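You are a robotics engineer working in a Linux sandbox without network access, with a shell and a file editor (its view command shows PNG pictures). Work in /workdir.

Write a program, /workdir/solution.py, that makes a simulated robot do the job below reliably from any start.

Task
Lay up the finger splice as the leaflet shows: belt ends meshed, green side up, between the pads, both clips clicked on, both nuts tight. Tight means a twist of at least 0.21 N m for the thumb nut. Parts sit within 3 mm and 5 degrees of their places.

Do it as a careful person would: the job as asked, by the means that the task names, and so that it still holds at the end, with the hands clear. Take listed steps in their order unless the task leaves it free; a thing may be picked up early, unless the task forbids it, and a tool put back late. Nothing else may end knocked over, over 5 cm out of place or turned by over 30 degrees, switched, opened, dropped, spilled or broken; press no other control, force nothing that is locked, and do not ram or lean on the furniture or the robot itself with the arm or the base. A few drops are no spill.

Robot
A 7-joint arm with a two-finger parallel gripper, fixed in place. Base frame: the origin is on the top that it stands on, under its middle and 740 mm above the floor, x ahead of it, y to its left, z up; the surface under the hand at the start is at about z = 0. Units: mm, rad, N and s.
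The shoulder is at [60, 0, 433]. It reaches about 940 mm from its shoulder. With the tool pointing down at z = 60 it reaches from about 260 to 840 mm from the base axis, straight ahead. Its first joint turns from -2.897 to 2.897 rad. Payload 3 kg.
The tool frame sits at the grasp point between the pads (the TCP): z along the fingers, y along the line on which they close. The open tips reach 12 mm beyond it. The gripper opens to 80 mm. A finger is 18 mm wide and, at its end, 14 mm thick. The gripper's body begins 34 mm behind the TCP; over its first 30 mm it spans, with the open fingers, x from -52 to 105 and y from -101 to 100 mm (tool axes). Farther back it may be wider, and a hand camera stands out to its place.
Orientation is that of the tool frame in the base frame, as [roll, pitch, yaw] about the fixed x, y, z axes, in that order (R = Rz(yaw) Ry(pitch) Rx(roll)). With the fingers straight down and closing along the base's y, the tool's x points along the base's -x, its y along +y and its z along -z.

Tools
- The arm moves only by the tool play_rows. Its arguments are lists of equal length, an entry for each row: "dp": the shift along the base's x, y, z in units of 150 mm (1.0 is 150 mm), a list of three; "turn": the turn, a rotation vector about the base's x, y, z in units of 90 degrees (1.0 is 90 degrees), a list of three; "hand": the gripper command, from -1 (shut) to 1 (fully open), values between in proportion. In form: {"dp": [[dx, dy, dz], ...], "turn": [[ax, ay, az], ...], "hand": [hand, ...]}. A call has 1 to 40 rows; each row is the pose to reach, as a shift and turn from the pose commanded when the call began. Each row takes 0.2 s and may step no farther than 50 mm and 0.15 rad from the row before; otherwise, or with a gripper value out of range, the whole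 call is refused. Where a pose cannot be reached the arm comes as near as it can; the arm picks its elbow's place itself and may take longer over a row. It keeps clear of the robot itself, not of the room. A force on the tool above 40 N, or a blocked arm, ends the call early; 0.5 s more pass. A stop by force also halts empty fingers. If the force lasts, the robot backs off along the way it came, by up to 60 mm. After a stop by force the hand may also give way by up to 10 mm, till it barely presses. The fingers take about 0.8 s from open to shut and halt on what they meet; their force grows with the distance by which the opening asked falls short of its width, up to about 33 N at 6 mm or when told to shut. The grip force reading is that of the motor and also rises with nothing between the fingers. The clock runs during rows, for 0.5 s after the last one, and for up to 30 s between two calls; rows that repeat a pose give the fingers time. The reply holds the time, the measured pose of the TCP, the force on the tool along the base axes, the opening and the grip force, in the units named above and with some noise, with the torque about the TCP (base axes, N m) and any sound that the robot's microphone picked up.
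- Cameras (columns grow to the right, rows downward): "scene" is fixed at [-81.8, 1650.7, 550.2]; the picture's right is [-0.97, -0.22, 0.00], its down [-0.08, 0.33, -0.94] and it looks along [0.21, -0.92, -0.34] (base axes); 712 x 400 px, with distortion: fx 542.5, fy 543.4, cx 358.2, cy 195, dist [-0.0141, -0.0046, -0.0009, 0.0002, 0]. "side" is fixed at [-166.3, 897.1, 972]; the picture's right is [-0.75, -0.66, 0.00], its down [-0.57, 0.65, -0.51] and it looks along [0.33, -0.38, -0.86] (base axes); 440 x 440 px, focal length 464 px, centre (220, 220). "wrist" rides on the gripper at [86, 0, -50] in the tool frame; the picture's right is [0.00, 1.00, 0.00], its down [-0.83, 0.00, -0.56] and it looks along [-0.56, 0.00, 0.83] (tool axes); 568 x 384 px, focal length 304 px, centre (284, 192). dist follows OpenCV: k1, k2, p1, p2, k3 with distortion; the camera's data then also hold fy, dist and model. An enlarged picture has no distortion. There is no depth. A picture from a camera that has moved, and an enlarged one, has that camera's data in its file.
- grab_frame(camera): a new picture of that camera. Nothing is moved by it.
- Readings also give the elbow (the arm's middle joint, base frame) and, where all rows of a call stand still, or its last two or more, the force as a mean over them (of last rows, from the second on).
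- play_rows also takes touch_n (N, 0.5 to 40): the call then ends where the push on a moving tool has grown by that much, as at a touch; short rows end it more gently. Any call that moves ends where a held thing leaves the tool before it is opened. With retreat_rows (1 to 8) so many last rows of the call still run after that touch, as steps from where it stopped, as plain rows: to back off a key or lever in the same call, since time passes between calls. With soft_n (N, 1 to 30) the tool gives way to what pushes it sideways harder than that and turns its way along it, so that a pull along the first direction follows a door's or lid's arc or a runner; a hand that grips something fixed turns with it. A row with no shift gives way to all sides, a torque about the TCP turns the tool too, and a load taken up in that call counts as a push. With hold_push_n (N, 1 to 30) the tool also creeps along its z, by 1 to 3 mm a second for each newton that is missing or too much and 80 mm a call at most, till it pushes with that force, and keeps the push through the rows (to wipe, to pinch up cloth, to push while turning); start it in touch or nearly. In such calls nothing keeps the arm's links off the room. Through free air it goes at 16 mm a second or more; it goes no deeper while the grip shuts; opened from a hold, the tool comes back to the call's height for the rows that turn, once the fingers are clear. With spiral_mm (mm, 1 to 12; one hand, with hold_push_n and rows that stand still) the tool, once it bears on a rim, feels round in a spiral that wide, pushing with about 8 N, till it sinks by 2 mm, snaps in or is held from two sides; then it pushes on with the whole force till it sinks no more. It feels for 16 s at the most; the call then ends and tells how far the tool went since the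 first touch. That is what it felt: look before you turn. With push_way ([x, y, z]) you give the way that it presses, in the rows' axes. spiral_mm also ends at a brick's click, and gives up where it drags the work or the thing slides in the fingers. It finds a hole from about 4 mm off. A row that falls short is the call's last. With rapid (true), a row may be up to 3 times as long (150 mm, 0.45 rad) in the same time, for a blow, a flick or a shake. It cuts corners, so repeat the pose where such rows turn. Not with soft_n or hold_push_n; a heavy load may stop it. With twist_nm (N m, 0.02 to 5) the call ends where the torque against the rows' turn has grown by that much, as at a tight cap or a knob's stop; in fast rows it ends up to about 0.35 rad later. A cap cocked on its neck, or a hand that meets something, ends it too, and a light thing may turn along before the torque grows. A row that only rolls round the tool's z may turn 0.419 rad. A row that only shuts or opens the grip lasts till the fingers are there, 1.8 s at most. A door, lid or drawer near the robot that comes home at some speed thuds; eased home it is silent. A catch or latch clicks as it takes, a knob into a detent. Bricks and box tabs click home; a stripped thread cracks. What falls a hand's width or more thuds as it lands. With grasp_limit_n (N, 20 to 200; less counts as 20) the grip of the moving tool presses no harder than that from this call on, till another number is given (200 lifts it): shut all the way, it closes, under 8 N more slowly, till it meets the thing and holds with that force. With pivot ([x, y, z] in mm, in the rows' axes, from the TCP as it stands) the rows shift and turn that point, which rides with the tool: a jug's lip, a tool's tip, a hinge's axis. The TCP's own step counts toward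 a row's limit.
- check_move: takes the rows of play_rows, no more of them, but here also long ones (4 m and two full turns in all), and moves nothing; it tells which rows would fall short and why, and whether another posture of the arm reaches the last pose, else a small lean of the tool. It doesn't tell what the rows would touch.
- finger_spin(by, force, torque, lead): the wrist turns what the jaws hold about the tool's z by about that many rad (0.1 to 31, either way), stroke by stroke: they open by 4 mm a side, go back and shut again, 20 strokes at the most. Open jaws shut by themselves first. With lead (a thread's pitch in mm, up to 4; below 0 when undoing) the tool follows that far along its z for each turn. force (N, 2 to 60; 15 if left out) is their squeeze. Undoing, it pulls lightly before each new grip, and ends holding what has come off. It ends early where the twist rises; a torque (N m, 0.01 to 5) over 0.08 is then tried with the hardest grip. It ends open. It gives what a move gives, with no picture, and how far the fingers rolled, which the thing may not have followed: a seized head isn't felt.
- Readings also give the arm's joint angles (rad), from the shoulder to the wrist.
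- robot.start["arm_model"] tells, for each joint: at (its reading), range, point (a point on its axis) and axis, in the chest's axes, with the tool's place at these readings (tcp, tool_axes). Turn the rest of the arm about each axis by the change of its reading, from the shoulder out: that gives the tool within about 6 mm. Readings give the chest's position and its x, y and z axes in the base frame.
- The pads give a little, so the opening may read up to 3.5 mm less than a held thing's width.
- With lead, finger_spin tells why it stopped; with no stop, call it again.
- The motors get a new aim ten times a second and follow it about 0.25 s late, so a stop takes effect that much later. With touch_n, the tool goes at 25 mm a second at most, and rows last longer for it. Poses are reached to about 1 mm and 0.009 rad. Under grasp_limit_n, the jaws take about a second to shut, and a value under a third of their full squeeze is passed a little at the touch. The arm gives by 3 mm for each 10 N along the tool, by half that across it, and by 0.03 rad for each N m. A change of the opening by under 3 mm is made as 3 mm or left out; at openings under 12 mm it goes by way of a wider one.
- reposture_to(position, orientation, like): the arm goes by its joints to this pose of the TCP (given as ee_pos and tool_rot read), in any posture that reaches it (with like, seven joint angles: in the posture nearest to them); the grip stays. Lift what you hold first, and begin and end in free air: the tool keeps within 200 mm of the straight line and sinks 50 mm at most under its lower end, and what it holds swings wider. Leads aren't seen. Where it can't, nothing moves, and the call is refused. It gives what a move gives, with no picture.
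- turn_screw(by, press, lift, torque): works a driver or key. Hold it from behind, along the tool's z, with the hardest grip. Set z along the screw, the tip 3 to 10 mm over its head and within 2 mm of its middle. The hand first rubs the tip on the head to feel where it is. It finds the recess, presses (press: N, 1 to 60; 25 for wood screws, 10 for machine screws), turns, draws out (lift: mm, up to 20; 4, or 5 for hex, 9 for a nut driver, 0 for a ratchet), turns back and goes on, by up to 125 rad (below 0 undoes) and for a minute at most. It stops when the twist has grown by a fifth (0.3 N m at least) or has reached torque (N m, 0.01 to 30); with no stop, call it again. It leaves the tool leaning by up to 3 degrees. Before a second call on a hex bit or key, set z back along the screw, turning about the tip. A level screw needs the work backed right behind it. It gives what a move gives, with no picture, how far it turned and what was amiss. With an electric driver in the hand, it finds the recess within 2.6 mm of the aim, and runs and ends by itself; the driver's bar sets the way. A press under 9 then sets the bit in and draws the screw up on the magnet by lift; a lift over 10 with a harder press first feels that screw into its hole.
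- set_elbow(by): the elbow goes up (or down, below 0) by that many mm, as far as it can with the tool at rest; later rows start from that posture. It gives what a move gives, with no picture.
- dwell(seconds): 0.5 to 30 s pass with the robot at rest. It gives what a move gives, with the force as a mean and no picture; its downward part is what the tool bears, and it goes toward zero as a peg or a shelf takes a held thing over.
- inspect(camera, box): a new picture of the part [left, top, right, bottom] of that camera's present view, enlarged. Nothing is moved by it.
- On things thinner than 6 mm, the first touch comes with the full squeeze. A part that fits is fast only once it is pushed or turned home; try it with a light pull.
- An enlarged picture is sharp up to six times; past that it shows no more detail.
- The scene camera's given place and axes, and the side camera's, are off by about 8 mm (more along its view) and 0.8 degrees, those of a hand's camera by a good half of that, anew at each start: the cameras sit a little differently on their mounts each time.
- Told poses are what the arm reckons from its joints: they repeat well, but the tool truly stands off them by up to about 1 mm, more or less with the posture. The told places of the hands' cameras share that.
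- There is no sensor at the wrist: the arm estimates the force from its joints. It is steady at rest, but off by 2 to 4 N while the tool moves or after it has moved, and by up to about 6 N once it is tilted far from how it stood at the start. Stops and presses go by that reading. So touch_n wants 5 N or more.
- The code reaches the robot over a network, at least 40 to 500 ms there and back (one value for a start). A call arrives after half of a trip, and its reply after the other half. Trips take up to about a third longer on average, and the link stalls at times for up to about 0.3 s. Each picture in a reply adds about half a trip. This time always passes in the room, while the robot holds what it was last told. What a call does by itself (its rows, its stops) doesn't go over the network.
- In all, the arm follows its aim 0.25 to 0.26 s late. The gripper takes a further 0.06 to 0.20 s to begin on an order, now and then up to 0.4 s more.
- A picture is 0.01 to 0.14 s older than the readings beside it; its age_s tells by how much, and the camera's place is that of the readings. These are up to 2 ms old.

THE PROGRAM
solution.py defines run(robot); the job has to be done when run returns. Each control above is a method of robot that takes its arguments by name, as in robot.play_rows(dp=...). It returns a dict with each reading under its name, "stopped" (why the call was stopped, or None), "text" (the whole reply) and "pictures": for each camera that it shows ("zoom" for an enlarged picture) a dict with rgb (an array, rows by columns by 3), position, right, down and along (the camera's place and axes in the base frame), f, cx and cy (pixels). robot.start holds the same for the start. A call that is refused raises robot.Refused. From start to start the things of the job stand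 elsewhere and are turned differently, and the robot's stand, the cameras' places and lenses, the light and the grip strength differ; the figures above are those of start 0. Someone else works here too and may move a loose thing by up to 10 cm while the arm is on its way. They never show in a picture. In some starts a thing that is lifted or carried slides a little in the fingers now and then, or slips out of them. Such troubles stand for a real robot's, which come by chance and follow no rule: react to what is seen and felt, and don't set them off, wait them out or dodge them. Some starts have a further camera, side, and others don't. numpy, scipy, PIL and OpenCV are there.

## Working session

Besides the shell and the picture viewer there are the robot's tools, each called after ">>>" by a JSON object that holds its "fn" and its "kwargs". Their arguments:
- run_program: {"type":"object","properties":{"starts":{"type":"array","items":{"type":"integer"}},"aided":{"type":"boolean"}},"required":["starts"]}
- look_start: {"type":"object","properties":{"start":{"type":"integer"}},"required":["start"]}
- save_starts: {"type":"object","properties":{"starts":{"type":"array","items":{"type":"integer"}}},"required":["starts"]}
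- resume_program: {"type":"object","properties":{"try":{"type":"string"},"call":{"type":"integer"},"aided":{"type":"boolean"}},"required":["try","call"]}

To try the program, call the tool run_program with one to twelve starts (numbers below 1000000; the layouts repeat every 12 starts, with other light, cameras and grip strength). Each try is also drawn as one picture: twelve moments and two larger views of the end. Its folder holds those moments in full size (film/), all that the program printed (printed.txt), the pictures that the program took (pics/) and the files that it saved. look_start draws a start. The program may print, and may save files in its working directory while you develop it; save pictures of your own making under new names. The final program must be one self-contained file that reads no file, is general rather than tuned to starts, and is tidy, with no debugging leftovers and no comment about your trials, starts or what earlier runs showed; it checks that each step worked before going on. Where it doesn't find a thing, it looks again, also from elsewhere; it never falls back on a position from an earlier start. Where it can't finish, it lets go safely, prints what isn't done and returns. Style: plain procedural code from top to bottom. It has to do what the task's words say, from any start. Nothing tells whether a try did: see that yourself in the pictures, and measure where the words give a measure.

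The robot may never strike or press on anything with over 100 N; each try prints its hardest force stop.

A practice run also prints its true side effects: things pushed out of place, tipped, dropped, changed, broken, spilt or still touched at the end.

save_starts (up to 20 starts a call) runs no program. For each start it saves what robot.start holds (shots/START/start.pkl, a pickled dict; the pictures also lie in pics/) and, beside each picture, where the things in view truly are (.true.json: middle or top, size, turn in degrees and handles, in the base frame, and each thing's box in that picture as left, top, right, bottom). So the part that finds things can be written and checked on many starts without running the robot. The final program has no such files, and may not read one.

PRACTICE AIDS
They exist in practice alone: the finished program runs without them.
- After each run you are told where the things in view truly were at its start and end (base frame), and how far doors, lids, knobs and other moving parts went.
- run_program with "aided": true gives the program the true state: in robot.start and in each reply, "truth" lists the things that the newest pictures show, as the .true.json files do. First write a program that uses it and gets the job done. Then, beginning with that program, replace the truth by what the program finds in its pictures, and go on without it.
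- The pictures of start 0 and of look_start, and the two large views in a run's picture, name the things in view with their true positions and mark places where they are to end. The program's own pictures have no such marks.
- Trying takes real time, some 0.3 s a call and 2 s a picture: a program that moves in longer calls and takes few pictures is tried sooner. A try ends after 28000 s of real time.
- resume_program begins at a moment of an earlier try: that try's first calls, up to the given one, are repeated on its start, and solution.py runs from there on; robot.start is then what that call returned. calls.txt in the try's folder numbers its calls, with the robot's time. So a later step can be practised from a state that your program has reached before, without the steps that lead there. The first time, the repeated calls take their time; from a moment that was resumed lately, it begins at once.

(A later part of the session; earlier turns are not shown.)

```bash
cd /workdir; cat src/f_job.py
```

```text
# ---------------------------------------------------------------- keeping track of the parts

def forget(cell, part):
    cell['loose'] = [other for other in cell['loose'] if other is not part]


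def same_way(kind, pose, like):
    """Of the poses that look the same, the one that is turned most like this other one."""
    return min((pose @ frame(axes=symmetry) for symmetry in SYMMETRIES[kind]), key=lambda same: norm(offset(same, like)[3:]))


def search(cell, kind):
    """Looks for a loose part of this kind from high up, from one place after another."""
    middle = polar(cell['jig'])[1]
    for azimuth, radius, pitch in ((0, 270, -17), (-45, 270, -17), (22, 400, -12), (-22, 400, -12), (45, 270, -17),
                                   (-90, 270, -22), (90, 270, -22), (0, 330, -35), (-55, 330, -35)):
        list_parts(cell, kind, [high_view(cell, np.clip(middle + azimuth, -130, 130), radius, pitch)])
        if any(part['kind'] == kind for part in cell['loose']):
            return
    raise RuntimeError(f'no {kind} was found')


def find_near(cell, kind, place, seat):
    """Looks from two sides for a part that lies anyhow near this place. Gives the part, or None."""
    tidy_arm(cell)
    set_opening(cell, 0)
    target = np.r_[place[:2], 25]
    guesses = [raised(cell['jig'] @ seat, height) for height in (0, 7, 16, 25)]
    for away, pitch, yaw in itertools.product((270, 380), (-18, 5), (0, 90, 180, -90)):
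        middle = aimed_at(cell, target, bearing(target - SHOULDER) + yaw, pitch, away)
        tools = [middle @ frame((0, side, 0)) for side in (-90, 90)]
        if all(strain(tool) < 2 and is_clear((hand_shape(0), tool), fixtures(cell), 15) for tool in tools):
            views = [look(cell) for tool in tools if travel(cell, tool)]
            pose = spot_anyhow(cell, views, kind, guesses) if len(views) == 2 else None
            if pose is not None:
                return dict(kind=kind, pose=pose, views=views)
            if len(views) == 2 and away > 300:
                break
    return None


def look_again(cell, part):
    """Finds the part anew from close by. Tells whether it is in sight; if so, its pose is brought up to date."""
    kind, view = part['kind'], look(cell)
    if 'views' in part:
        model, others = SHAPES[kind], surroundings(cell, part)
        pose, _ = fit(model, part['pose'], part['views'] + [view], (2, 2, 2, 0.05, 0.05, 0.05), (6, 4, 3, 2), others)
        if fit(model, pose, [view], (0.5, 0.5, 0.5, 0.01, 0.01, 0.01), (2, 2), others)[1] > 0.45:
            part['pose'] = pose
            return True
        if is_on_jig(cell, part):
            return False
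        del part['views']
    found = sorted((pose for _, pose in spot_parts(cell, view, kind)), key=lambda pose: norm(pose[:2, 3] - part['pose'][:2, 3]))
    others = [other for other in cell['loose'] if other['kind'] == kind and other is not part]
    if not found:
        return False
    for other, pose in zip(others, found[1:]):
        other['pose'] = pose
    if len(found) == 1 and others and norm(found[0][:2, 3] - others[0]['pose'][:2, 3]) < 20:
        forget(cell, others[0])
    part['pose'] = same_way(kind, found[0], part['pose'])
    return True


def is_on_jig(cell, part):
    return gap((SHAPES[part['kind']], part['pose']), (JIG, cell['jig'])) < 30 and part['pose'][2, 3] > 18


def off_seat(cell, part, seat):
    """How far a part is beside its seat, and how far it stands above it at the most."""
    kind, goal = part['kind'], cell['jig'] @ seat
    pose = same_way(kind, part['pose'], goal)
    errors = carry(pose, SHAPES[kind]['corners']) - carry(goal, SHAPES[kind]['corners'])
    beside = norm(errors[:, :2].mean(0)) if kind == 'nut' else norm(errors[:, :2], axis=1).max()
    return beside, np.abs(errors[:, 2]).max()


# ---------------------------------------------------------------- taking a part

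def approach(cell, part, seat, tried):
    """Brings the open hand in front of the part, and follows it if it lies otherwise than thought. Gives the grasp."""
    tidy_arm(cell)
    for _ in range(5):
        set_opening(cell, 80)
        grasp, planned = choose_grasp(cell, part, seat, tried), part['pose']
        if grasp is None:
            if tidy_arm(cell):
                continue
            return None
        above = backed(grasp['tool'], STAND_OFF)
        if not travel(cell, above):
            tried.append(grasp['tool'])
            continue
        if not look_again(cell, part):
            return None
        moved = offset(part['pose'], planned)
        if norm(moved[:3]) < 15 and norm(moved[3:]) < 0.3:
            grasp = choose_grasp(cell, part, seat, tried)
            if grasp is not None and apart(backed(grasp['tool'], STAND_OFF), above) < 35:
                return grasp
    return None


def grip(cell, part, grasp):
    """Closes in on the part and grips it. Tells whether it is between the fingers."""
    tool = grasp['tool']
    set_opening(cell, grasp['opening'])
    if move(cell, [backed(tool, 60), backed(tool, 24)], 20):
        move(cell, [tool], 4, touch_n=10)
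    if apart(cell['tool'], tool) < 2.5:
        work_fingers(cell, 0)
        if -5 < cell['opening'] - grasp['width'] < 3:
            cell['held'] = dict(kind=part['kind'], pose=inv(cell['tool']) @ part['pose'], width=grasp['width'], origin=tool)
            forget(cell, part)
            return True
        work_fingers(cell, grasp['opening'])
    move(cell, [backed(cell['aim'], 70)], 15)
    return False


def check_hold(cell, view):
    """Measures how the part sits between the fingers. Tells whether it was seen there."""
    held, tool = cell['held'], view['tool']
    model = SQUEEZED_PAD[held['width']] if held['kind'] == 'pad' else SHAPES[held['kind']]
    best, best_support = fit(model, tool @ held['pose'], [view], (1, 1, 0.15, 0.005, 0.003, 0.02), (6, 4, 2, 2), axes=tool[:3, :3])
    best_support += 0.1
    for sink, swing in ((0, 0), (4, 0), (-3, 0), (8, 0), (0, 15), (0, -15), (4, 15), (4, -15), (3, 35), (3, -35)):
        slipped = raised(tool @ frame(axes=turn(y=swing)) @ held['pose'], -sink)
        pose, support = fit(model, slipped, [view], (3, 1, 2, 0.02, 0.1, 0.02), (9, 6, 4, 2, 2), axes=tool[:3, :3])
        if support > best_support:
            best, best_support = pose, support
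        if best_support > 0.85:
            break
    if best_support > 0.65:
        held['pose'] = inv(tool) @ best
    return best_support > 0.65


def let_go(cell, spare):
    """Opens the fingers a little and backs away from the part. Gives the part as it was left."""
    held, cell['held'] = cell['held'], None
    part = dict(kind=held['kind'], pose=cell['tool'] @ held['pose'])
    work_fingers(cell, held['width'] + spare)
    move(cell, [backed(cell['aim'], 25), backed(cell['aim'], 70)], 12)
    return part


def first_in_reach(cell, tools, height):
    """The first of these tool poses that can be reached from so far above, if need be in another posture; or None."""
    for _ in range(2):
        for tool in tools:
            if in_reach(cell, raised(tool, height), tool):
                return tool
        if not (tools and tidy_arm(cell)):
            break
    return None


def set_down(cell, seat):
    """Sets the held part down so that it can be taken anew.

    It goes to a spare place, right side up if the grasp allows, or else back to where it was taken from.
    """
    held = cell['held']
    kind = held['kind']
    part = dict(kind=kind, pose=cell['tool'] @ held['pose'])
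    tools = []
    for axes in itertools.chain(*ways_to_rest(kind, part['pose'], cell['tool'])):
        options = list(itertools.islice(resting_tools(cell, part, held['pose'], held['width'], axes), 12))
        promising = (tool for tool in options if any(useful_grasps(cell, dict(part, pose=tool @ held['pose']), seat, ('seat', 'right'))))
        tools += list(itertools.islice(promising, 3)) + options[:2]
    tool = first_in_reach(cell, tools + [held['origin']], 45)
    if tool is None or not travel(cell, raised(tool, 45)):
        raise RuntimeError(f'there is no place to set the {kind} down')
    check_hold(cell, look(cell))
    move(cell, [raised(tool, 15)], 15)
    depth = 15 if tool is held['origin'] else underside(kind, cell['aim'] @ held['pose'])
    floor = carry(cell['aim'], hand_shape(round(held['width']))['corners'])[:, 2].min()
    move(cell, [raised(cell['aim'], -min(depth, floor - 0.5))], 2.5, touch_n=7)
    cell['loose'].insert(0, let_go(cell, 14))


# ---------------------------------------------------------------- laying a part in

# How high above its seat a part hovers, clear of the guides and pins that it has to pass.
HOVER = {'pad': 25.0, 'belt': 22.0, 'clip': 13.0, 'plate': 30.0, 'nut': 18.0}
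# How high above its seat a part may stop and yet be in: a clip has still to be pressed home, a nut to be run down.
PLAY = {'pad': 1.2, 'belt': 1.2, 'clip': 10.5, 'plate': 1.2, 'nut': 11.0}


def local_jig(cell, view, others):
    """The jig's pose as this view shows it, which takes up the arm's own small errors here."""
    pose, support = fit(JIG, cell['jig'], [view], (1, 1, 1, 0.002, 0.002, 0.002), (4, 3, 2, 2), cell['laid'] + others)
    return pose if support > 0.4 else cell['jig']


def line_up(cell, seat, tool):
    """Brings the held part over its seat, by its pose and the jig's in one picture. Gives the tool pose that seats it."""
    held = cell['held']
    kind = held['kind']
    goal = same_way(kind, cell['jig'] @ seat, tool @ held['pose'])
    seat = inv(cell['jig']) @ goal
    if not travel(cell, raised(tool, max(HOVER[kind], 80 - underside(kind, goal)))):
        return None
    for _ in range(4):
        if not move(cell, [raised(tool, HOVER[kind])], 5, touch_n=12):
            return None
        view = look(cell)
        if not check_hold(cell, view):
            return None
        before, tool = tool, local_jig(cell, view, [(SHAPES[kind], view['tool'] @ held['pose'])]) @ seat @ inv(held['pose'])
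        if apart(tool, before) < 2.5:
            return tool
        if next(seated_tools(cell, kind, seat, held['pose'], held['width']), None) is None:
            return None
    return None


def lower(cell, tool, hover):
    """Lowers the held part gently till it touches. Gives how high above its seat it stopped."""
    move(cell, [raised(tool, hover), raised(tool, -1.0)], 2.0, touch_n=10)
    return cell['tool'][2, 3] - tool[2, 3]


def lay_in(cell, seat):
    """Lowers the held part into its seat. Gives how high above the seat it rests, or None if it won't go in."""
    held = cell['held']
    kind = held['kind']
    for _ in range(3):
        tool = first_in_reach(cell, list(itertools.islice(seated_tools(cell, kind, seat, held['pose'], held['width']), 3)), 55)
        tool = None if tool is None else line_up(cell, seat, tool)
        if tool is None:
            break
        height = lower(cell, tool, HOVER[kind])
        if height < PLAY[kind]:
            return height
        move(cell, [raised(tool, HOVER[kind])], 6)
    move(cell, [raised(cell['aim'], max(0, 80 - underside(kind, cell['aim'] @ held['pose'])))], 15)
    return None


def push(cell, force, **options):
    """Presses along the fingers with this force for a moment. Gives the reply's text."""
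    reply = note(cell, cell['robot'].play_rows(**as_rows(cell, [cell['aim']] * 10), hold_push_n=force, **options))
    cell['aim'] = cell['tool']
    return reply['text']


def press_clip(cell, height):
    """Pushes the clip down onto its pins; if it stands on their tops, it feels for them. Tells whether it snapped on."""
    heard = cell['reply']['text'] + (push(cell, 15, spiral_mm=2) if height > 5 else '')
    for force in (15, 29):
        if 'snap' not in heard and 'click' not in heard:
            heard += push(cell, force)
    return 'snap' in heard or 'click' in heard


def run_nut_down(cell):
    """Spins the nut down its stud and tightens it. Tells whether it came tight."""
    for _ in range(6):
        reply = note(cell, cell['robot'].finger_spin(by=25, force=20, torque=0.45, lead=1.25))
        cell['aim'] = cell['tool']
        if reply['stopped']:
            return 'torque asked for' in reply['stopped']
    return False


def is_seated(cell, kind, seat):
    """Whether one picture shows the part level in its seat."""
    model = SHAPES[kind]
    target = carry(cell['jig'] @ seat, (45 * (kind == 'belt'), 0, 0))
    tool = aimed_at(cell, target, bearing(-cell['aim'][:, 0]), 0, 185)
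    if strain(tool) < 3 and is_clear((hand_shape(round(cell['opening'])), tool), fixtures(cell), 8):
        move(cell, [tool], 25)
    view = look(cell)
    goal = local_jig(cell, view, [(model, cell['jig'] @ seat)]) @ seat
    level, level_support = fit(model, goal, [view], (2, 2, 0.05, 0.001, 0.001, 0.03), (5, 3, 2, 2), fixtures(cell))
    askew, askew_support = fit(model, goal, [view], (3, 3, 3, 0.1, 0.1, 0.05), (9, 6, 4, 3, 2), fixtures(cell))
    perched = askew_support > level_support + 0.1 and off_seat(cell, dict(kind=kind, pose=askew), seat)[1] > 4.5
    return level_support > 0.55 and off_seat(cell, dict(kind=kind, pose=level), seat)[0] < 2.5 and not perched


def take_home(cell, part, grasp, seat):
    """Takes the gripped part to its seat, makes it fast there and lets go.

    Tells whether it is fast; gives None if it had to be set down for another grasp instead.
    """
    kind = part['kind']
    beside, height = off_seat(cell, part, seat)
    if not (kind in ('clip', 'nut') and grasp['final'] and beside < 2.5 and height < PLAY[kind]):
        move(cell, way_out(grasp['tool']), 12)
        height = lay_in(cell, seat) if check_hold(cell, look(cell)) and grasp['final'] else None
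    if height is None:
        set_down(cell, seat)
        return None
    fast = press_clip(cell, height) if kind == 'clip' else run_nut_down(cell) if kind == 'nut' else True
    let_go(cell, 6 if kind == 'pad' else 12)
    return fast


def fit_part(cell, kind, seat):
    """Fetches a part of this kind and fits it. Whenever that goes amiss, it finds the part anew and starts over."""
    tried = []
    for _ in range(16):
        if not any(part['kind'] == kind for part in cell['loose']):
            search(cell, kind)
        part = next(part for part in cell['loose'] if part['kind'] == kind)
        grasp = approach(cell, part, seat, tried)
        fast, place = kind not in ('clip', 'nut'), part['pose'][:3, 3]
        if grasp is not None and grip(cell, part, grasp):
            try:
                made_fast = take_home(cell, part, grasp, seat)
                if made_fast is None:
                    continue
                if made_fast and is_seated(cell, kind, seat):
                    return
                fast, place = made_fast, (cell['jig'] @ seat)[:3, 3]
            except Slipped as slip:
                place = slip.args[0]
        else:
            tried = [] if grasp is None else tried + [grasp['tool']]
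            forget(cell, part)
        part = find_near(cell, kind, place, seat)
        if part is not None:
            if fast and max(off_seat(cell, part, seat)) < 2.5:
                return
            cell['loose'].insert(len(cell['loose']) if grasp is None and not is_on_jig(cell, part) else 0, part)
    raise RuntimeError(f'the {kind} would not go in')


# ---------------------------------------------------------------- the job

# The leaflet's steps: a name, the kind of part, and its seat in the jig's frame.
STEPS = [
    ('lower pad', 'pad', frame((0, 0, 21))),
    ('left belt end', 'belt', frame((66, 0, 28.5), turn(z=180))),
    ('right belt end', 'belt', frame((-66, 0, 28.5))),
    ('left clip', 'clip', frame((122, 0, 45.5))),
    ('right clip', 'clip', frame((-122, 0, 45.5))),
    ('upper pad', 'pad', frame((0, 0, 36))),
    ('pressure plate', 'plate', frame((0, 0, 47))),
    ('back nut', 'nut', frame((0, -48, 62))),
    ('front nut', 'nut', frame((0, 48, 62))),
]


def withdraw(cell):
    """Lowers whatever is still held till it touches, lets go of it, and lifts the hand clear."""
    if cell['held']:
        held, cell['held'] = cell['held'], None
        move(cell, [raised(cell['aim'], -underside(held['kind'], cell['aim'] @ held['pose']))], 5, touch_n=7)
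        work_fingers(cell, 80)
    move(cell, [backed(cell['aim'], 40), raised(backed(cell['aim'], 40), 60)], 20)


def run(robot):
    cell = dict(robot=robot, hand=1.0, held=None, loose=[], laid=[], tall=[(STAND, np.eye(4))],
                wanted=[kind for _, kind, _ in STEPS])
    note(cell, robot.start)
    picture = robot.start['pictures']['wrist']
    cell['aim'] = cell['tool']
    cell['mount'] = inv(cell['tool']) @ frame(picture['position'], np.c_[picture['right'], picture['down'], picture['along']])
    try:
        survey(cell)
        cell['spare'] = spare_places(cell)
        for _, kind, seat in STEPS:
            fit_part(cell, kind, seat)
            cell['laid'].append((SHAPES[kind], cell['jig'] @ seat))
            cell['wanted'].remove(kind)
        print('The splice is laid up.')
    except (RuntimeError, robot.Refused) as trouble:
        print(f'Stopped: {trouble}. Not done:', ', '.join(name for name, _, _ in STEPS[len(cell['laid']):]))
    withdraw(cell)
```

```bash
cd /workdir; for s in 12 13 14 15 16 17 18 19 20 21 22 23; do echo "== $s"; grep -n -E "finger_spin" runs/021_start$s/trace.txt | cut -c1-330; done
```

```text
== 12
115:[237 608s]   ! finger_spin fingers rolled: 19.199 / strokes: 7 [-2.8, 0.5, 0.2]
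116:[238 670s]   ! finger_spin fingers rolled: 15.708 / strokes: 6 [-1.7, 0.6, -0.7]
117:[239 743s]   ! finger_spin fingers rolled: 9.495 / strokes: 8 / stopped: the twist at the wrist rose to the torque asked for [-1.8, -1.5, 0.9]
129:[258 841s]   ! finger_spin fingers rolled: 19.024 / strokes: 7 [-0.2, 0.9, -0.5]
130:[259 904s]   ! finger_spin fingers rolled: 15.708 / strokes: 6 [-1.8, 0.5, 0.3]
131:[260 941s]   ! finger_spin fingers rolled: 3.84 / strokes: 4 / stopped: the twist at the wrist rose to the torque asked for [-0.3, 1.0, -0.3]
== 13
163:[341 682s]   ! finger_spin fingers rolled: 19.199 / strokes: 7 [0.6, -0.1, -1.6]
164:[342 745s]   ! finger_spin fingers rolled: 15.533 / strokes: 6 [2.8, 1.1, -1.4]
165:[343 819s]   ! finger_spin fingers rolled: 10.472 / strokes: 8 [2.2, 0.9, -1.2]
166:[344 859s]   ! finger_spin fingers rolled: 5.48 / strokes: 5 / stopped: it turns too hard, or the strokes slip, at about 0.40 N m [0.2, 0.7, -0.2]
172:[358 910s]   ! finger_spin fingers rolled: 3.491 / strokes: 4 / stopped: the twist at the wrist rose to the torque asked for [1.6, -1.0, 0.2]
184:[377 1002s]   ! finger_spin fingers rolled: 19.024 / strokes: 7 [0.7, 0.3, -0.2]
185:[378 1064s]   ! finger_spin fingers rolled: 15.708 / strokes: 6 [0.8, 0.7, 0.5]
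186:[379 1100s]   ! finger_spin fingers rolled: 3.648 / strokes: 4 / stopped: the twist at the wrist rose to the torque asked for [0.6, -1.4, -1.0]
== 14
132:[274 631s]   ! finger_spin fingers rolled: 18.85 / strokes: 7 [-1.3, 1.3, -1.3]
133:[275 696s]   ! finger_spin fingers rolled: 15.533 / strokes: 6 [-0.3, 1.1, -1.3]
134:[276 764s]   ! finger_spin fingers rolled: 12.566 / strokes: 7 [0.1, -1.4, -0.6]
135:[277 802s]   ! finger_spin fingers rolled: 3.403 / strokes: 4 / stopped: the twist at the wrist rose to the torque asked for [-0.9, 0.7, 0.2]
156:[310 924s]   ! finger_spin fingers rolled: 19.199 / strokes: 7 [-1.1, 0.7, 0.0]
157:[311 988s]   ! finger_spin fingers rolled: 15.708 / strokes: 6 [0.4, 0.6, -1.1]
158:[312 1023s]   ! finger_spin fingers rolled: 3.665 / strokes: 4 / stopped: the twist at the wrist rose to the torque asked for [-0.9, -0.7, -1.1]
== 15
148:[299 624s]   ! finger_spin fingers rolled: 19.373 / strokes: 7 [-1.0, 1.2, 2.4]
149:[300 687s]   ! finger_spin fingers rolled: 15.708 / strokes: 6 [-1.3, 0.9, 1.9]
150:[301 748s]   ! finger_spin fingers rolled: 6.807 / strokes: 7 / stopped: the twist at the wrist rose to the torque asked for [-1.0, 1.2, 0.5]
169:[336 865s]   ! finger_spin fingers rolled: 19.199 / strokes: 7 [-1.2, 0.9, 0.7]
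170:[337 928s]   ! finger_spin fingers rolled: 15.708 / strokes: 6 [0.5, 0.9, 0.9]
171:[338 1003s]   ! finger_spin fingers rolled: 9.477 / strokes: 8 / stopped: it turns too hard, or the strokes slip, at about 0.40 N m [-1.0, 0.8, 1.0]
177:[352 1054s]   ! finger_spin fingers rolled: 3.473 / strokes: 4 / stopped: it turns too hard, or the strokes slip, at about 0.41 N m [-1.2, 0.7, 0.1]
183:[366 1108s]   ! finger_spin stopped: the force on the tool passed its limit at 40 N (the readings are from after the stop); the commanded pose is now the measured one / fingers rolled: 4.904 / strokes: 5 [1.7, 1.9, 0.2]
189:[380 1210s]   ! finger_spin fingers rolled: 15.167 / strokes: 8 / stopped: the twist at the wrist rose to the torque asked for [0.2, 0.9, 0.5]
== 16
239:[486 897s]   ! finger_spin fingers rolled: 19.024 / strokes: 7 [-0.7, -0.7, 1.8]
240:[487 960s]   ! finger_spin fingers rolled: 15.708 / strokes: 6 [-1.5, -3.7, 1.0]
241:[488 1022s]   ! finger_spin fingers rolled: 12.566 / strokes: 7 [0.6, -3.8, 1.5]
242:[489 1088s]   ! finger_spin fingers rolled: 15.708 / strokes: 6 [-1.5, -2.6, 3.4]
243:[490 1154s]   ! finger_spin fingers rolled: 15.708 / strokes: 6 [-1.1, -2.9, 0.8]
244:[491 1243s]   ! finger_spin fingers rolled: 12.357 / strokes: 8 [-0.5, -2.1, -0.1]
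250:[505 1334s]   ! finger_spin fingers rolled: 18.151 / strokes: 7 [0.3, -3.4, 1.2]
251:[506 1413s]   ! finger_spin fingers rolled: 14.486 / strokes: 7 [2.0, -3.1, 1.9]
252:[507 1482s]   ! finger_spin fingers rolled: 13.439 / strokes: 7 [-0.9, -1.4, 2.7]
253:[508 1514s]   ! finger_spin fingers rolled: 3.316 / strokes: 4 / stopped: it turns too hard, or the strokes slip, at about 0.24 N m [0.4, -2.2, 2.6]
259:[522 1589s]   ! finger_spin fingers rolled: 10.297 / strokes: 6 / stopped: it turns too hard, or the strokes slip, at about 0.41 N m [0.8, -4.0, 1.4]
265:[536 1678s]   ! finger_spin fingers rolled: 18.326 / strokes: 7 [-1.0, -2.7, 3.2]
266:[537 1742s]   ! finger_spin fingers rolled: 15.708 / strokes: 6 [-0.1, -2.7, 1.1]
267:[538 1805s]   ! finger_spin fingers rolled: 15.708 / strokes: 6 [-1.3, -2.4, 1.7]
268:[539 1830s]   ! finger_spin fingers rolled: 3.142 / strokes: 2 / stopped: the grip shut on nothing [0.5, -2.7, 1.9]
274:[553 1921s]   ! finger_spin fingers rolled: 18.151 / strokes: 7 [-1.0, -2.0, 0.5]
275:[554 1969s]   ! finger_spin fingers rolled: 6.981 / strokes: 5 / stopped: it turns too hard, or the strokes slip, at about 0.36 N m [-0.4, -1.8, 2.7]
281:[568 2021s]   ! finger_spin fingers rolled: 4.014 / strokes: 4 / stopped: it turns too hard, or the strokes slip, at about 0.35 N m [0.3, -1.5, 2.4]
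287:[582 2113s]   ! finger_spin fingers rolled: 18.151 / strokes: 7 [-1.6, -0.9, 2.6]
288:[583 2177s]   ! finger_spin fingers rolled: 15.708 / strokes: 6 [-1.2, -3.1, 0.5]
289:[584 2215s]   ! finger_spin fingers rolled: 4.555 / strokes: 4 / stopped: it turns too hard, or the strokes slip, at about 0.37 N m [0.2, -1.3, 0.7]
295:[598 2280s]   ! finger_spin fingers rolled: 7.156 / strokes: 5 / stopped: it turns too hard, or the strokes slip, at about 0.39 N m [0.2, -0.1, 1.9]
301:[612 2356s]   ! finger_spin fingers rolled: 5.829 / strokes: 7 / stopped: it turns too hard, or the strokes slip, at about 0.35 N m [1.0, -2.9, 1.7]
307:[626 2447s]   ! finger_spin fingers rolled: 18.151 / strokes: 7 [-0.9, -3.4, 0.9]
308:[627 2512s]   ! finger_spin fingers rolled: 15.708 / strokes: 6 [-1.1, -3.1, 1.1]
309:[628 2575s]   ! finger_spin fingers rolled: 15.708 / strokes: 6 [0.3, -1.0, 3.0]
310:[629 2644s]   ! finger_spin fingers rolled: 15.533 / strokes: 6 [-0.2, -3.5, 0.6]
311:[630 2706s]   ! finger_spin fingers rolled: 12.741 / strokes: 5 [-0.4, -1.8, 2.7]
312:[631 2774s]   ! finger_spin fingers rolled: 11.624 / strokes: 6 [0.3, -2.7, 0.6]
318:[645 2857s]   ! finger_spin fingers rolled: 15.882 / strokes: 6 [-0.9, -2.5, 1.6]
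319:[646 2893s]   ! finger_spin fingers rolled: 3.84 / strokes: 4 / stopped: it turns too hard, or the strokes slip, at about 0.39 N m [1.6, -3.3, 2.0]
325:[660 2946s]   ! finger_spin fingers rolled: 2.95 / strokes: 4 / stopped: it turns too hard, or the strokes slip, at about 0.36 N m [-0.4, -2.9, 0.7]
331:[674 2999s]   ! finger_spin fingers rolled: 3.56 / strokes: 4 / stopped: it turns too hard, or the strokes slip, at about 0.37 N m [1.8, -3.7, 1.5]
337:[688 3084s]   ! finger_spin fingers rolled: 9.844 / strokes: 8 / stopped: it turns too hard, or the strokes slip, at about 0.36 N m [2.2, -4.5, 0.9]
343:[702 3175s]   ! finger_spin fingers rolled: 19.024 / strokes: 7 [-0.4, -2.8, 1.0]
344:[703 3250s]   ! finger_spin stopped: the force on the tool passed its limit at 40 N (the readings are from after the stop); the commanded pose is now the measured one / fingers rolled: 13.963 / strokes: 7 [0.5, -4.0, 2.3]
350:[717 3300s]   ! finger_spin fingers rolled: 3.56 / strokes: 4 / stopped: it turns too hard, or the strokes slip, at about 0.40 N m [0.0, -3.0, 2.5]
== 17
146:[294 615s]   ! finger_spin fingers rolled: 18.85 / strokes: 7 [1.0, -0.3, 0.9]
147:[295 679s]   ! finger_spin fingers rolled: 15.708 / strokes: 6 [0.4, -1.0, 0.1]
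148:[296 730s]   ! finger_spin fingers rolled: 6.789 / strokes: 5 / stopped: the twist at the wrist rose to the torque asked for [0.4, -1.6, -0.3]
170:[336 862s]   ! finger_spin fingers rolled: 19.199 / strokes: 7 [-0.1, -1.4, 0.1]
171:[337 925s]   ! finger_spin fingers rolled: 15.708 / strokes: 6 [-0.2, -1.6, 0.7]
172:[338 999s]   ! finger_spin fingers rolled: 13.247 / strokes: 7 / stopped: it turns too hard, or the strokes slip, at about 0.41 N m [-1.1, -1.5, 0.1]
178:[352 1050s]   ! finger_spin fingers rolled: 4.032 / strokes: 4 / stopped: the twist at the wrist rose to the torque asked for [-1.0, -0.1, 0.9]
== 18
252:[520 912s]   ! finger_spin fingers rolled: 19.024 / strokes: 7 [0.0, 0.8, -0.4]
253:[521 975s]   ! finger_spin fingers rolled: 15.708 / strokes: 6 [1.1, 0.2, 0.3]
254:[522 1051s]   ! finger_spin fingers rolled: 9.669 / strokes: 8 / stopped: it turns too hard, or the strokes slip, at about 0.42 N m [0.6, -1.2, -0.5]
260:[536 1118s]   ! finger_spin fingers rolled: 6.702 / strokes: 5 / stopped: it turns too hard, or the strokes slip, at about 0.38 N m [2.2, 0.2, -0.1]
266:[550 1168s]   ! finger_spin fingers rolled: 3.683 / strokes: 4 / stopped: the twist at the wrist rose to the torque asked for [0.2, -0.3, 0.2]
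288:[592 1301s]   ! finger_spin fingers rolled: 19.548 / strokes: 7 [0.7, 0.7, 0.5]
289:[593 1364s]   ! finger_spin fingers rolled: 15.708 / strokes: 6 [2.4, -1.9, 0.2]
290:[594 1424s]   ! finger_spin fingers rolled: 9.477 / strokes: 6 / stopped: it turns too hard, or the strokes slip, at about 0.38 N m [1.2, -1.3, 1.3]
296:[608 1475s]   ! finger_spin fingers rolled: 2.95 / strokes: 4 / stopped: it turns too hard, or the strokes slip, at about 0.42 N m [1.1, -1.4, -0.3]
302:[622 1541s]   ! finger_spin fingers rolled: 4.992 / strokes: 6 / stopped: the twist at the wrist rose to the torque asked for [0.6, -0.8, 0.1]
== 19
138:[277 514s]   ! finger_spin fingers rolled: 19.199 / strokes: 7 [-1.2, 1.0, -0.8]
139:[278 577s]   ! finger_spin fingers rolled: 15.708 / strokes: 6 [-0.5, 0.5, -0.8]
140:[279 617s]   ! finger_spin stopped: the force on the tool passed its limit at 40 N (the readings are from after the stop); the commanded pose is now the measured one / fingers rolled: 5.568 / strokes: 5 [0.4, 1.6, -0.3]
== 20
137:[280 557s]   ! finger_spin fingers rolled: 19.024 / strokes: 7 [0.0, -0.3, 0.5]
138:[281 620s]   ! finger_spin fingers rolled: 15.533 / strokes: 6 [0.6, 0.5, 0.0]
139:[282 686s]   ! finger_spin fingers rolled: 12.566 / strokes: 7 [0.8, 0.6, 0.7]
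140:[283 723s]   ! finger_spin fingers rolled: 4.294 / strokes: 4 / stopped: the twist at the wrist rose to the torque asked for [0.3, 0.1, 0.2]
161:[321 846s]   ! finger_spin fingers rolled: 18.85 / strokes: 7 [-0.6, -0.8, -0.7]
162:[322 908s]   ! finger_spin fingers rolled: 15.708 / strokes: 6 [0.3, -0.2, 0.2]
163:[323 946s]   ! finger_spin stopped: the force on the tool passed its limit at 40 N (the readings are from after the stop); the commanded pose is now the measured one / fingers rolled: 5.166 / strokes: 5 [1.5, -0.3, -0.8]
169:[337 998s]   ! finger_spin fingers rolled: 2.513 / strokes: 4 / stopped: the twist at the wrist rose to the torque asked for [-0.9, -1.1, 0.4]
== 21
129:[258 492s]   ! finger_spin fingers rolled: 18.85 / strokes: 7 [-0.5, 2.0, 0.9]
130:[259 554s]   ! finger_spin fingers rolled: 15.708 / strokes: 6 [-0.4, 0.0, 0.4]
131:[260 590s]   ! finger_spin fingers rolled: 3.386 / strokes: 4 / stopped: the twist at the wrist rose to the torque asked for [1.2, 1.0, 1.0]
143:[279 681s]   ! finger_spin fingers rolled: 19.373 / strokes: 7 [-0.4, 0.4, 0.6]
144:[280 743s]   ! finger_spin fingers rolled: 15.708 / strokes: 6 [-0.1, 0.7, 0.7]
145:[281 780s]   ! finger_spin fingers rolled: 3.473 / strokes: 4 / stopped: it turns too hard, or the strokes slip, at about 0.43 N m [-1.6, 0.6, 0.1]
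151:[295 828s]   ! finger_spin fingers rolled: 3.019 / strokes: 4 / stopped: the twist at the wrist rose to the torque asked for [-0.2, 0.6, 2.2]
== 22
187:[381 715s]   ! finger_spin fingers rolled: 18.85 / strokes: 7 [-1.7, -0.9, 1.1]
188:[382 779s]   ! finger_spin fingers rolled: 15.708 / strokes: 6 [-1.5, -1.6, 0.9]
189:[383 817s]   ! finger_spin fingers rolled: 4.102 / strokes: 4 / stopped: the twist at the wrist rose to the torque asked for [-0.6, -1.3, 1.5]
214:[428 958s]   ! finger_spin fingers rolled: 19.199 / strokes: 7 [0.0, -0.1, 2.4]
215:[429 1019s]   ! finger_spin fingers rolled: 15.708 / strokes: 6 [-0.9, -0.3, 0.3]
216:[430 1058s]   ! finger_spin fingers rolled: 4.555 / strokes: 4 / stopped: the twist at the wrist rose to the torque asked for [-0.6, -2.0, 2.5]
== 23
118:[257 565s]   ! finger_spin fingers rolled: 18.85 / strokes: 7 [0.7, 0.6, 0.5]
119:[258 628s]   ! finger_spin fingers rolled: 15.708 / strokes: 6 [0.9, 0.7, -0.9]
120:[259 666s]   ! finger_spin fingers rolled: 4.276 / strokes: 4 / stopped: it turns too hard, or the strokes slip, at about 0.43 N m [0.0, 0.9, 1.2]
126:[273 749s]   ! finger_spin fingers rolled: 9.425 / strokes: 8 [0.7, 0.0, -0.5]
127:[274 766s]   ! finger_spin stopped: the force on the tool passed its limit at 40 N (the readings are from after the stop); the commanded pose is now the measured one / fingers rolled: 2.356 / strokes: 2 [0.0, -1.6, -0.1]
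134:[291 833s]   ! finger_spin fingers rolled: 3.403 / strokes: 4 / stopped: the twist at the wrist rose to the torque asked for [-0.3, 0.0, 1.1]
153:[327 961s]   ! finger_spin fingers rolled: 19.373 / strokes: 7 [0.0, 1.8, 1.0]
154:[328 1024s]   ! finger_spin fingers rolled: 15.533 / strokes: 6 [0.8, 1.7, 0.7]
155:[329 1074s]   ! finger_spin fingers rolled: 6.981 / strokes: 5 / stopped: the twist at the wrist rose to the torque asked for [1.0, 1.2, 0.9]
```

```bash
cd /workdir; cat src/c_arm.py; cat dev/tail.py
```

```text
# ---------------------------------------------------------------- the arm

SHOULDER = np.array([60.0, 0.0, 433.0])
DOWN = np.diag([-1.0, 1.0, -1.0])
YAW_LIMITS = (-125, 235)


class Slipped(Exception):
    """The held part has left the fingers, near the place given."""


def heading(yaw, pitch=0.0):
    """Tool axes with the camera looking towards yaw; a positive pitch leans the fingers that way too."""
    return turn(y=-pitch, z=yaw) @ DOWN


def backed(tool, length):
    return tool @ frame((0, 0, -length))


def polar(tool):
    """A tool pose as the arm feels it: radius, azimuth, height, two leans and the wrist's yaw."""
    flat = tool[:2, 3] - SHOULDER[:2]
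    axes = turn(z=-bearing(flat)) @ tool[:3, :3] @ DOWN
    tilt = np.arccos(np.clip(axes[2, 2], -1, 1))
    lean = np.cross((0, 0, 1), axes[:, 2]) / np.sinc(tilt / np.pi)
    yaw = bearing(Rotation.from_rotvec(-lean).apply(axes[:, 0]))
    return np.array([norm(flat), bearing(flat), tool[2, 3], lean[0], lean[1], (yaw - YAW_LIMITS[0]) % 360 + YAW_LIMITS[0]])


def from_polar(values):
    radius, azimuth, height, lean_x, lean_y, yaw = values
    axes = Rotation.from_rotvec((lean_x, lean_y, 0)).as_matrix() @ heading(yaw)
    return frame(SHOULDER * (1, 1, 0), turn(z=azimuth)) @ frame((radius, 0, height), axes)


def strain(tool):
    """How awkward a tool pose is for the arm; infinite where the wrist is plainly out of reach."""
    local = carry(inv(backed(tool, 207)), SHOULDER)
    wrist = (-local[2], norm(local[:2]) - 88)
    stretch = norm(wrist)
    if not 235 < stretch < 719:
        return np.inf
    bend = bearing(wrist) - np.degrees(np.arccos((stretch ** 2 + 393 ** 2 - 327 ** 2) / (2 * 393 * stretch))) - 12
    if bend < -29:
        return np.inf
    return max(0, stretch - 700) / 6 + max(0, -15 - bend) / 8 + max(0, abs(polar(tool)[5] - 45) - 115) / 30


def note(cell, reply):
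    cell['tool'] = frame(reply['ee_pos'], Rotation.from_euler('xyz', reply['tool_rot']).as_matrix())
    cell['opening'], cell['reply'] = reply['grip_width'], reply
    return reply


def spaced(keys, length, angle=0.13):
    """Poses on straight lines through the keys, in steps no greater than this."""
    poses = []
    for start, end in zip(keys, keys[1:]):
        step = offset(end, start)
        count = max(1, int(np.ceil(max(norm(step[:3]) / length, norm(step[3:]) / angle))))
        poses += [nudge(start, step * (k + 1) / count) for k in range(count)]
    return poses


def as_rows(cell, poses):
    steps = np.array([offset(pose, cell['aim']) for pose in poses])
    for before, step in zip(steps, steps[1:]):
        if norm(step[3:] - before[3:]) > np.pi:
            step[3:] *= 1 - 2 * np.pi / norm(step[3:])
    return dict(dp=(steps[:, :3] / 150).tolist(), turn=(steps[:, 3:] / (np.pi / 2)).tolist(), hand=[cell['hand']] * len(poses))


def move(cell, keys, length=40.0, **options):
    """Moves the tool through these poses, so many mm to a row. Tells whether it went all the way unstopped.

    Rows count from the commanded pose, which no reply tells. So cell['aim'] keeps track of it: after a stop it
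    lies on the rows' line, and what error creeps in is taken out bit by bit with the measured pose.
    """
    poses = spaced([cell['aim']] + keys + keys[-1:], length)
    while poses:
        batch, poses, before = poses[:24], poses[24:], cell['tool']
        reply = note(cell, cell['robot'].play_rows(**as_rows(cell, batch), **options))
        error = offset(cell['tool'], batch[-1])
        if reply['stopped'] or norm(error[:3]) > 6 or norm(error[3:]) > 0.06:
            nearest = min(spaced([cell['aim']] + batch, 0.3), key=lambda pose: apart(pose, cell['tool']))
            cell['aim'] = nearest if apart(nearest, cell['tool']) < 4 else cell['tool']
            check_grip(cell, before)
            return False
        cell['aim'] = nudge(batch[-1], 0.25 * error)
        check_grip(cell, before)
    return True


def check_grip(cell, before):
    """Raises Slipped if the part went during the last move, or had gone before it."""
    just_now = 'left the tool' in str(cell['reply']['stopped'])
    if cell['held'] and (just_now or cell['opening'] < cell['held']['width'] - 5):
        cell['held'] = None
        raise Slipped((cell['tool'] if just_now else before)[:3, 3])


def set_opening(cell, opening):
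    """The opening that the fingers take from the next move on."""
    cell['hand'] = float(np.clip(opening / 40 - 1, -1, 1))


def work_fingers(cell, opening):
    set_opening(cell, opening)
    note(cell, cell['robot'].play_rows(**as_rows(cell, [cell['aim']] * 5)))


def reposture(cell, tool):
    """Goes to a pose in free air by the joints, which also brings the elbow back on top."""
    _, azimuth, _, _, _, yaw = polar(tool)
    like = [np.radians(azimuth), 0.0, 0.0, 2.1, 0.0, 1.2, -np.radians(yaw)]
    before = cell['tool']
    reply = note(cell, cell['robot'].reposture_to(
        position=tool[:3, 3].tolist(), orientation=Rotation.from_matrix(tool[:3, :3]).as_euler('xyz').tolist(), like=like))
    cell['aim'] = cell['tool'] if reply['stopped'] else tool
    check_grip(cell, before)


def look(cell):
    return make_view(cell, cell['robot'].grab_frame(camera='wrist')['pictures']['wrist'])


# ---------------------------------------------------------------- keeping clear

def gap(one, other):
    """About how far apart two things (model, pose) are, up to 30 mm."""
    least = 30.0
    for (model, pose), (solid, place) in ((one, other), (other, one)):
        points = carry(inv(place) @ pose, model['points'])
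        for corners, planes in zip(solid['solids'], solid['faces']):
            near = points[((points > corners.min(0) - least) & (points < corners.max(0) + least)).all(1)]
            if len(near):
                least = min(least, distance([planes], near).min())
    return least


def is_clear(thing, things, margin):
    """Whether a thing keeps this far from the bench and the others; from the tall ones it keeps farther."""
    model, pose = thing
    if carry(pose, model['corners'])[:, 2].min() < min(margin, 1.0):
        return False
    for other, place in things:
        near = norm(carry(pose, model['middle']) - carry(place, other['middle'])) < model['radius'] + other['radius'] + 30
        if near and gap(thing, (other, place)) < (12 if other is LEAFLET else 5 if other is STAND else margin):
            return False
    return True


def surroundings(cell, but=None):
    """All that the hand has to keep clear of, as (model, pose)."""
    return fixtures(cell) + [(SHAPES[part['kind']], part['pose']) for part in cell['loose'] if part is not but]


def route(start, goal, height):
    """Key poses of a way that rises to this height, swings round the shoulder and sinks to the goal."""
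    first, last = polar(start), polar(goal)
    swing = np.abs(last - first)[[1, 5]].max()
    for end in (first, last):
        end[2] = max(end[2], height)
        end[0] = max(end[0], 300) if swing > 15 else end[0]
    count = 1 + int(max(swing / 20, norm(start[:3, 3] - goal[:3, 3]) / 120))
    return [from_polar(first + (last - first) * k / count) for k in range(count + 1)] + [goal]


def clear_route(cell, goal):
    """The lowest way to the goal that is clear for the hand with what it holds, or None."""
    things = surroundings(cell)
    moving = [(hand_shape(round(cell['opening'])), np.eye(4))]
    moving += [(SHAPES[cell['held']['kind']], cell['held']['pose'])] if cell['held'] else []
    for height in (0, 80, 100, 120, 150, 200, 260, 330):
        keys = route(cell['aim'], goal, height)
        if all(is_clear((model, tool @ pose), things, 8) for tool in keys[:1] + spaced(keys[:-1], 20, 0.2) for model, pose in moving):
            return keys
    return None


def travel(cell, goal):
    keys = clear_route(cell, goal)
    return keys is not None and move(cell, keys)


def in_reach(cell, above, tool):
    """Whether the arm, as it stands now, can travel to the one pose and go on to the other."""
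    keys = clear_route(cell, above)
    return keys is not None and 'fall short' not in cell['robot'].check_move(**as_rows(cell, keys + [tool]))['text']


def rise(cell):
    """Goes up to a pose that the arm reaches whichever way its wrist is turned."""
    _, azimuth, _, _, _, yaw = polar(cell['aim'])
    if not travel(cell, from_polar((480, azimuth, 340, 0, -0.4, np.clip(yaw, -100, 190)))):
        move(cell, [raised(cell['aim'], 120)])


def tidy_arm(cell):
    """Where the elbow has swung out or the wrist has flipped over, takes the usual posture. Tells whether it had to."""
    elbow = turn(z=-polar(cell['tool'])[1]) @ (cell['reply']['elbow'] - SHOULDER)
    if abs(elbow[1]) < 110 and abs(cell['reply']['joint angles'][4]) < 1.6:
        return False
    rise(cell)
    _, azimuth, _, _, _, yaw = polar(cell['aim'])
    reposture(cell, from_polar((450, azimuth, 370, 0, 0, np.clip(yaw, -100, 190))))
    return True
import pickle, time, sys, traceback
np.set_printoptions(precision=2, suppress=True, linewidth=220)
U = np.r_[1, 1, 1, 57.3, 57.3, 57.3]
DBG = dict(lines=[], log=[], t=0, cell=None, snaps=[])
def log(*a):
    s = ' '.join(f'{x:.2f}' if isinstance(x, float) else str(x) for x in a)
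    s = ' | '.join(l for l in s.split('\n') if not l.startswith(('chest', 'elbow', 'joint', 'tool_rot', 'time')))
    DBG['lines'].append(f"[{len(DBG['log'])} {DBG['t']:.0f}s] " + s)
def pp(p):
    return None if p is None else f"{np.round(p[:3,3],1)}{np.round(Rotation.from_matrix(p[:3,:3]).as_euler('xyz',degrees=True),1)}"
class Rec:
    def __init__(self, robot):
        self.robot, self.start, self.Refused = robot, robot.start, robot.Refused
    def __getattr__(self, name):
        def call(**kw):
            try: r = getattr(self.robot, name)(**kw)
            except self.Refused as e:
                log('REFUSED', name, e); DBG['log'].append((name, kw, str(e))); raise
            DBG['log'].append((name, kw, r)); DBG['t'] = r.get('time', DBG['t'])
            if name == 'grab_frame' and DBG['cell']:
                c = DBG['cell']; DBG['snaps'].append((len(DBG['log']), pickle.dumps(light(c))))
            extra = [l for l in r['text'].split('\n') if not l.startswith(('time', 'ee_pos', 'tool_rot', 'ft_', 'grip_', 'grasp_', 'joint', 'elbow', 'chest', 'taken', 'every row', 'mean force', 'stops so far'))]
            if r['stopped'] or extra: log('  !', name, ' / '.join(extra).replace('the force on the tool changed by as much as was asked; the commanded pose now lies on the row', 'TOUCH').replace("'s line, as far along as the tool got", '')[:300], r.get('ft_force', ''))
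            return r
        return call
def light(c):
    names = {id(m): k for k, m in dict(SHAPES, STAND=STAND, LEAFLET=LEAFLET).items()}
    d = {k: v for k, v in c.items() if k not in ('robot', 'views', 'reply')}
    for k in ('tall', 'laid'): d[k] = [(names[id(m)], p) for m, p in d[k]]
    d['loose'] = [{k: v for k, v in p.items() if k != 'views'} for p in d['loose']]
    return d
def trace(name, show):
    f = globals()[name]
    def g(cell, *a, **k):
        DBG['cell'] = cell; t = time.process_time()
        r = f(cell, *a, **k)
        s = show(cell, r, *a)
        if s is not None: log(name, s, f'({time.process_time()-t:.1f}s)' if time.process_time() - t > 3 else '')
        return r
    globals()[name] = g
trace('note', lambda c, r, *a: None)
trace('survey', lambda c, r: f"jig {pp(c['jig'])} mount {pp(c['mount'])} " + ' '.join(f"{p['kind']}{pp(p['pose'])}" for p in c['loose']))
trace('choose_grasp', lambda c, r, part, *a: f"{part['kind']} " + (f"polar {polar(r['tool'])*[1,1,1,57.3,57.3,1]} w {r['width']} open {r['opening']} cost {r['cost']:.1f} final {r['final']}" if r else 'None'))
trace('look_again', lambda c, r, part: f"{r} {pp(part['pose'])}")
trace('travel', lambda c, r, g: None if r else f"FAILED to {pp(g)} at {pp(c['tool'])}")
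trace('grip', lambda c, r, *a: f"{r} opening {c['opening']} held {pp(c['held']['pose']) if c['held'] else ''}")
trace('check_hold', lambda c, r, v: f"{r} {pp(c['held']['pose'])} sup {fit(SQUEEZED_PAD[c['held']['width']] if c['held']['kind'] == 'pad' else SHAPES[c['held']['kind']], v['tool'] @ c['held']['pose'], [v], (.01,)*3+(1e-4,)*3, (2,))[1]:.2f}")
trace('lower', lambda c, r, t, h: f"{c['held']['kind']} {r:.1f} {offset(c['tool'], t) * U}")
trace('is_seated', lambda c, r, *a: f"{r}")
trace('tidy_arm', lambda c, r: 'done' if r else None)
trace('press_clip', lambda c, r, h: f"{r} z {c['tool'][2, 3]:.1f}")
trace('find_near', lambda c, r, k, p, s: f"{k} near {p} -> " + (f"{pp(r['pose'])} in jig {pp(inv(c['jig']) @ r['pose'])} off {np.array(off_seat(c, r, s))}" if r else 'None'))
trace('set_down', lambda c, r, *a: pp(c['loose'][0]['pose']) if c['loose'] else '')
trace('search', lambda c, r, k: k)
trace('fit_part', lambda c, r, k, s: f'=========== {k} done')
_fit_part = fit_part
def fit_part(cell, kind, seat):
    pickle.dump(light(cell), open(f"cell_{len(cell['laid'])}.pkl", 'wb'))
    log('STEP', len(cell['laid']), kind)
    return _fit_part(cell, kind, seat)
QUICK = False
if QUICK:
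    def run_nut_down(cell):
        reply = note(cell, cell['robot'].finger_spin(by=5, force=20, torque=0.45, lead=1.25))
        cell['aim'] = cell['tool']; log(reply['text']); return True
    _is_seated = is_seated
    def is_seated(cell, kind, seat): return kind == 'nut' or _is_seated(cell, kind, seat)
DROPS = False
if DROPS:
    # practice only: opens the fingers at a random moment of some carries
    _move, _grip = move, grip
    def grip(cell, part, grasp):
        r = _grip(cell, part, grasp)
        rng = DBG.setdefault('rng', np.random.default_rng(int(abs(cell['jig'][0, 3]) * 1000)))
        n = DBG.setdefault('drops', {}); k = len(cell['laid'])
        DBG['drop'] = rng.uniform(0, 1) if r and grasp['final'] and n.get(k, 0) < 1 else None
        return r
    def move(cell, keys, *a, **k):
        if cell['held'] and DBG.get('drop') is not None and not k and len(keys) > 2:
            P = spaced([cell['aim']] + keys, 5)
            near = [i for i, p in enumerate(P) if norm(p[:2, 3] - P[-1][:2, 3]) < 150]
            if norm(P[-1][:2, 3] - cell['jig'][:2, 3]) < 140:
                i = near[int(DBG['drop'] * len(near))]; DBG['drop'] = None; DBG['drops'][len(cell['laid'])] = 1
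                _move(cell, P[:i + 1][::-1][::8][::-1])
                w = cell['held']['width']; h, cell['held'] = cell['held'], None
                log('FORCED DROP at', pp(inv(cell['jig']) @ cell['tool'] @ h['pose']))
                work_fingers(cell, w + 20); work_fingers(cell, 0); cell['held'] = h
                return _move(cell, [cell['aim']])
        return _move(cell, keys, *a, **k)
RESUME = None
if RESUME:
    def survey(cell):
        c = pickle.load(open(RESUME, 'rb')); M = dict(SHAPES, STAND=STAND, LEAFLET=LEAFLET)
        for k in ('tall', 'laid'): c[k] = [(M[m], p) for m, p in c[k]]
        cell.update(c); cell['views'] = []
        STEPS[:] = STEPS[len(cell['laid']):]
    def spare_places(cell): return cell['spare']
real_run = run
def run(robot):
    try:
        real_run(Rec(robot))
    except Exception:
        log(traceback.format_exc()); print(traceback.format_exc()[-600:])
    finally:
        open('trace.txt', 'w').write('\n'.join(DBG['lines']) + '\n')
        pickle.dump((robot.start, DBG['log'], DBG['snaps']), open('log.pkl', 'wb'))
```

```bash
cd /workdir; grep -h -E "finger_spin.*stopped" runs/0{0,1}*/trace.txt runs/020*/trace.txt 2>/dev/null | cut -c1-200 | tail -50; ls runs/021_start19; cat runs/021_start19/printed.txt | tail; for s in 15 16 19 20 23; do grep -i -E "hardest|force" runs/021_start$s/printed.txt; done
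```

```text
[113 599s]   ! finger_spin fingers rolled: 11.694 / strokes: 7 / stopped: the twist at the wrist rose to the torque asked for [0.4, 1.4, 0.6]
[147 808s]   ! finger_spin fingers rolled: 3.403 / strokes: 4 / stopped: the twist at the wrist rose to the torque asked for [1.8, 2.4, -0.5]
calls.txt
cell_0.pkl
cell_1.pkl
cell_2.pkl
cell_3.pkl
cell_4.pkl
cell_5.pkl
cell_6.pkl
cell_7.pkl
film
film.png
log.pkl
pics
printed.txt
solution.py
trace.txt
Stopped: the nut would not go in. Not done: back nut, front nut
```

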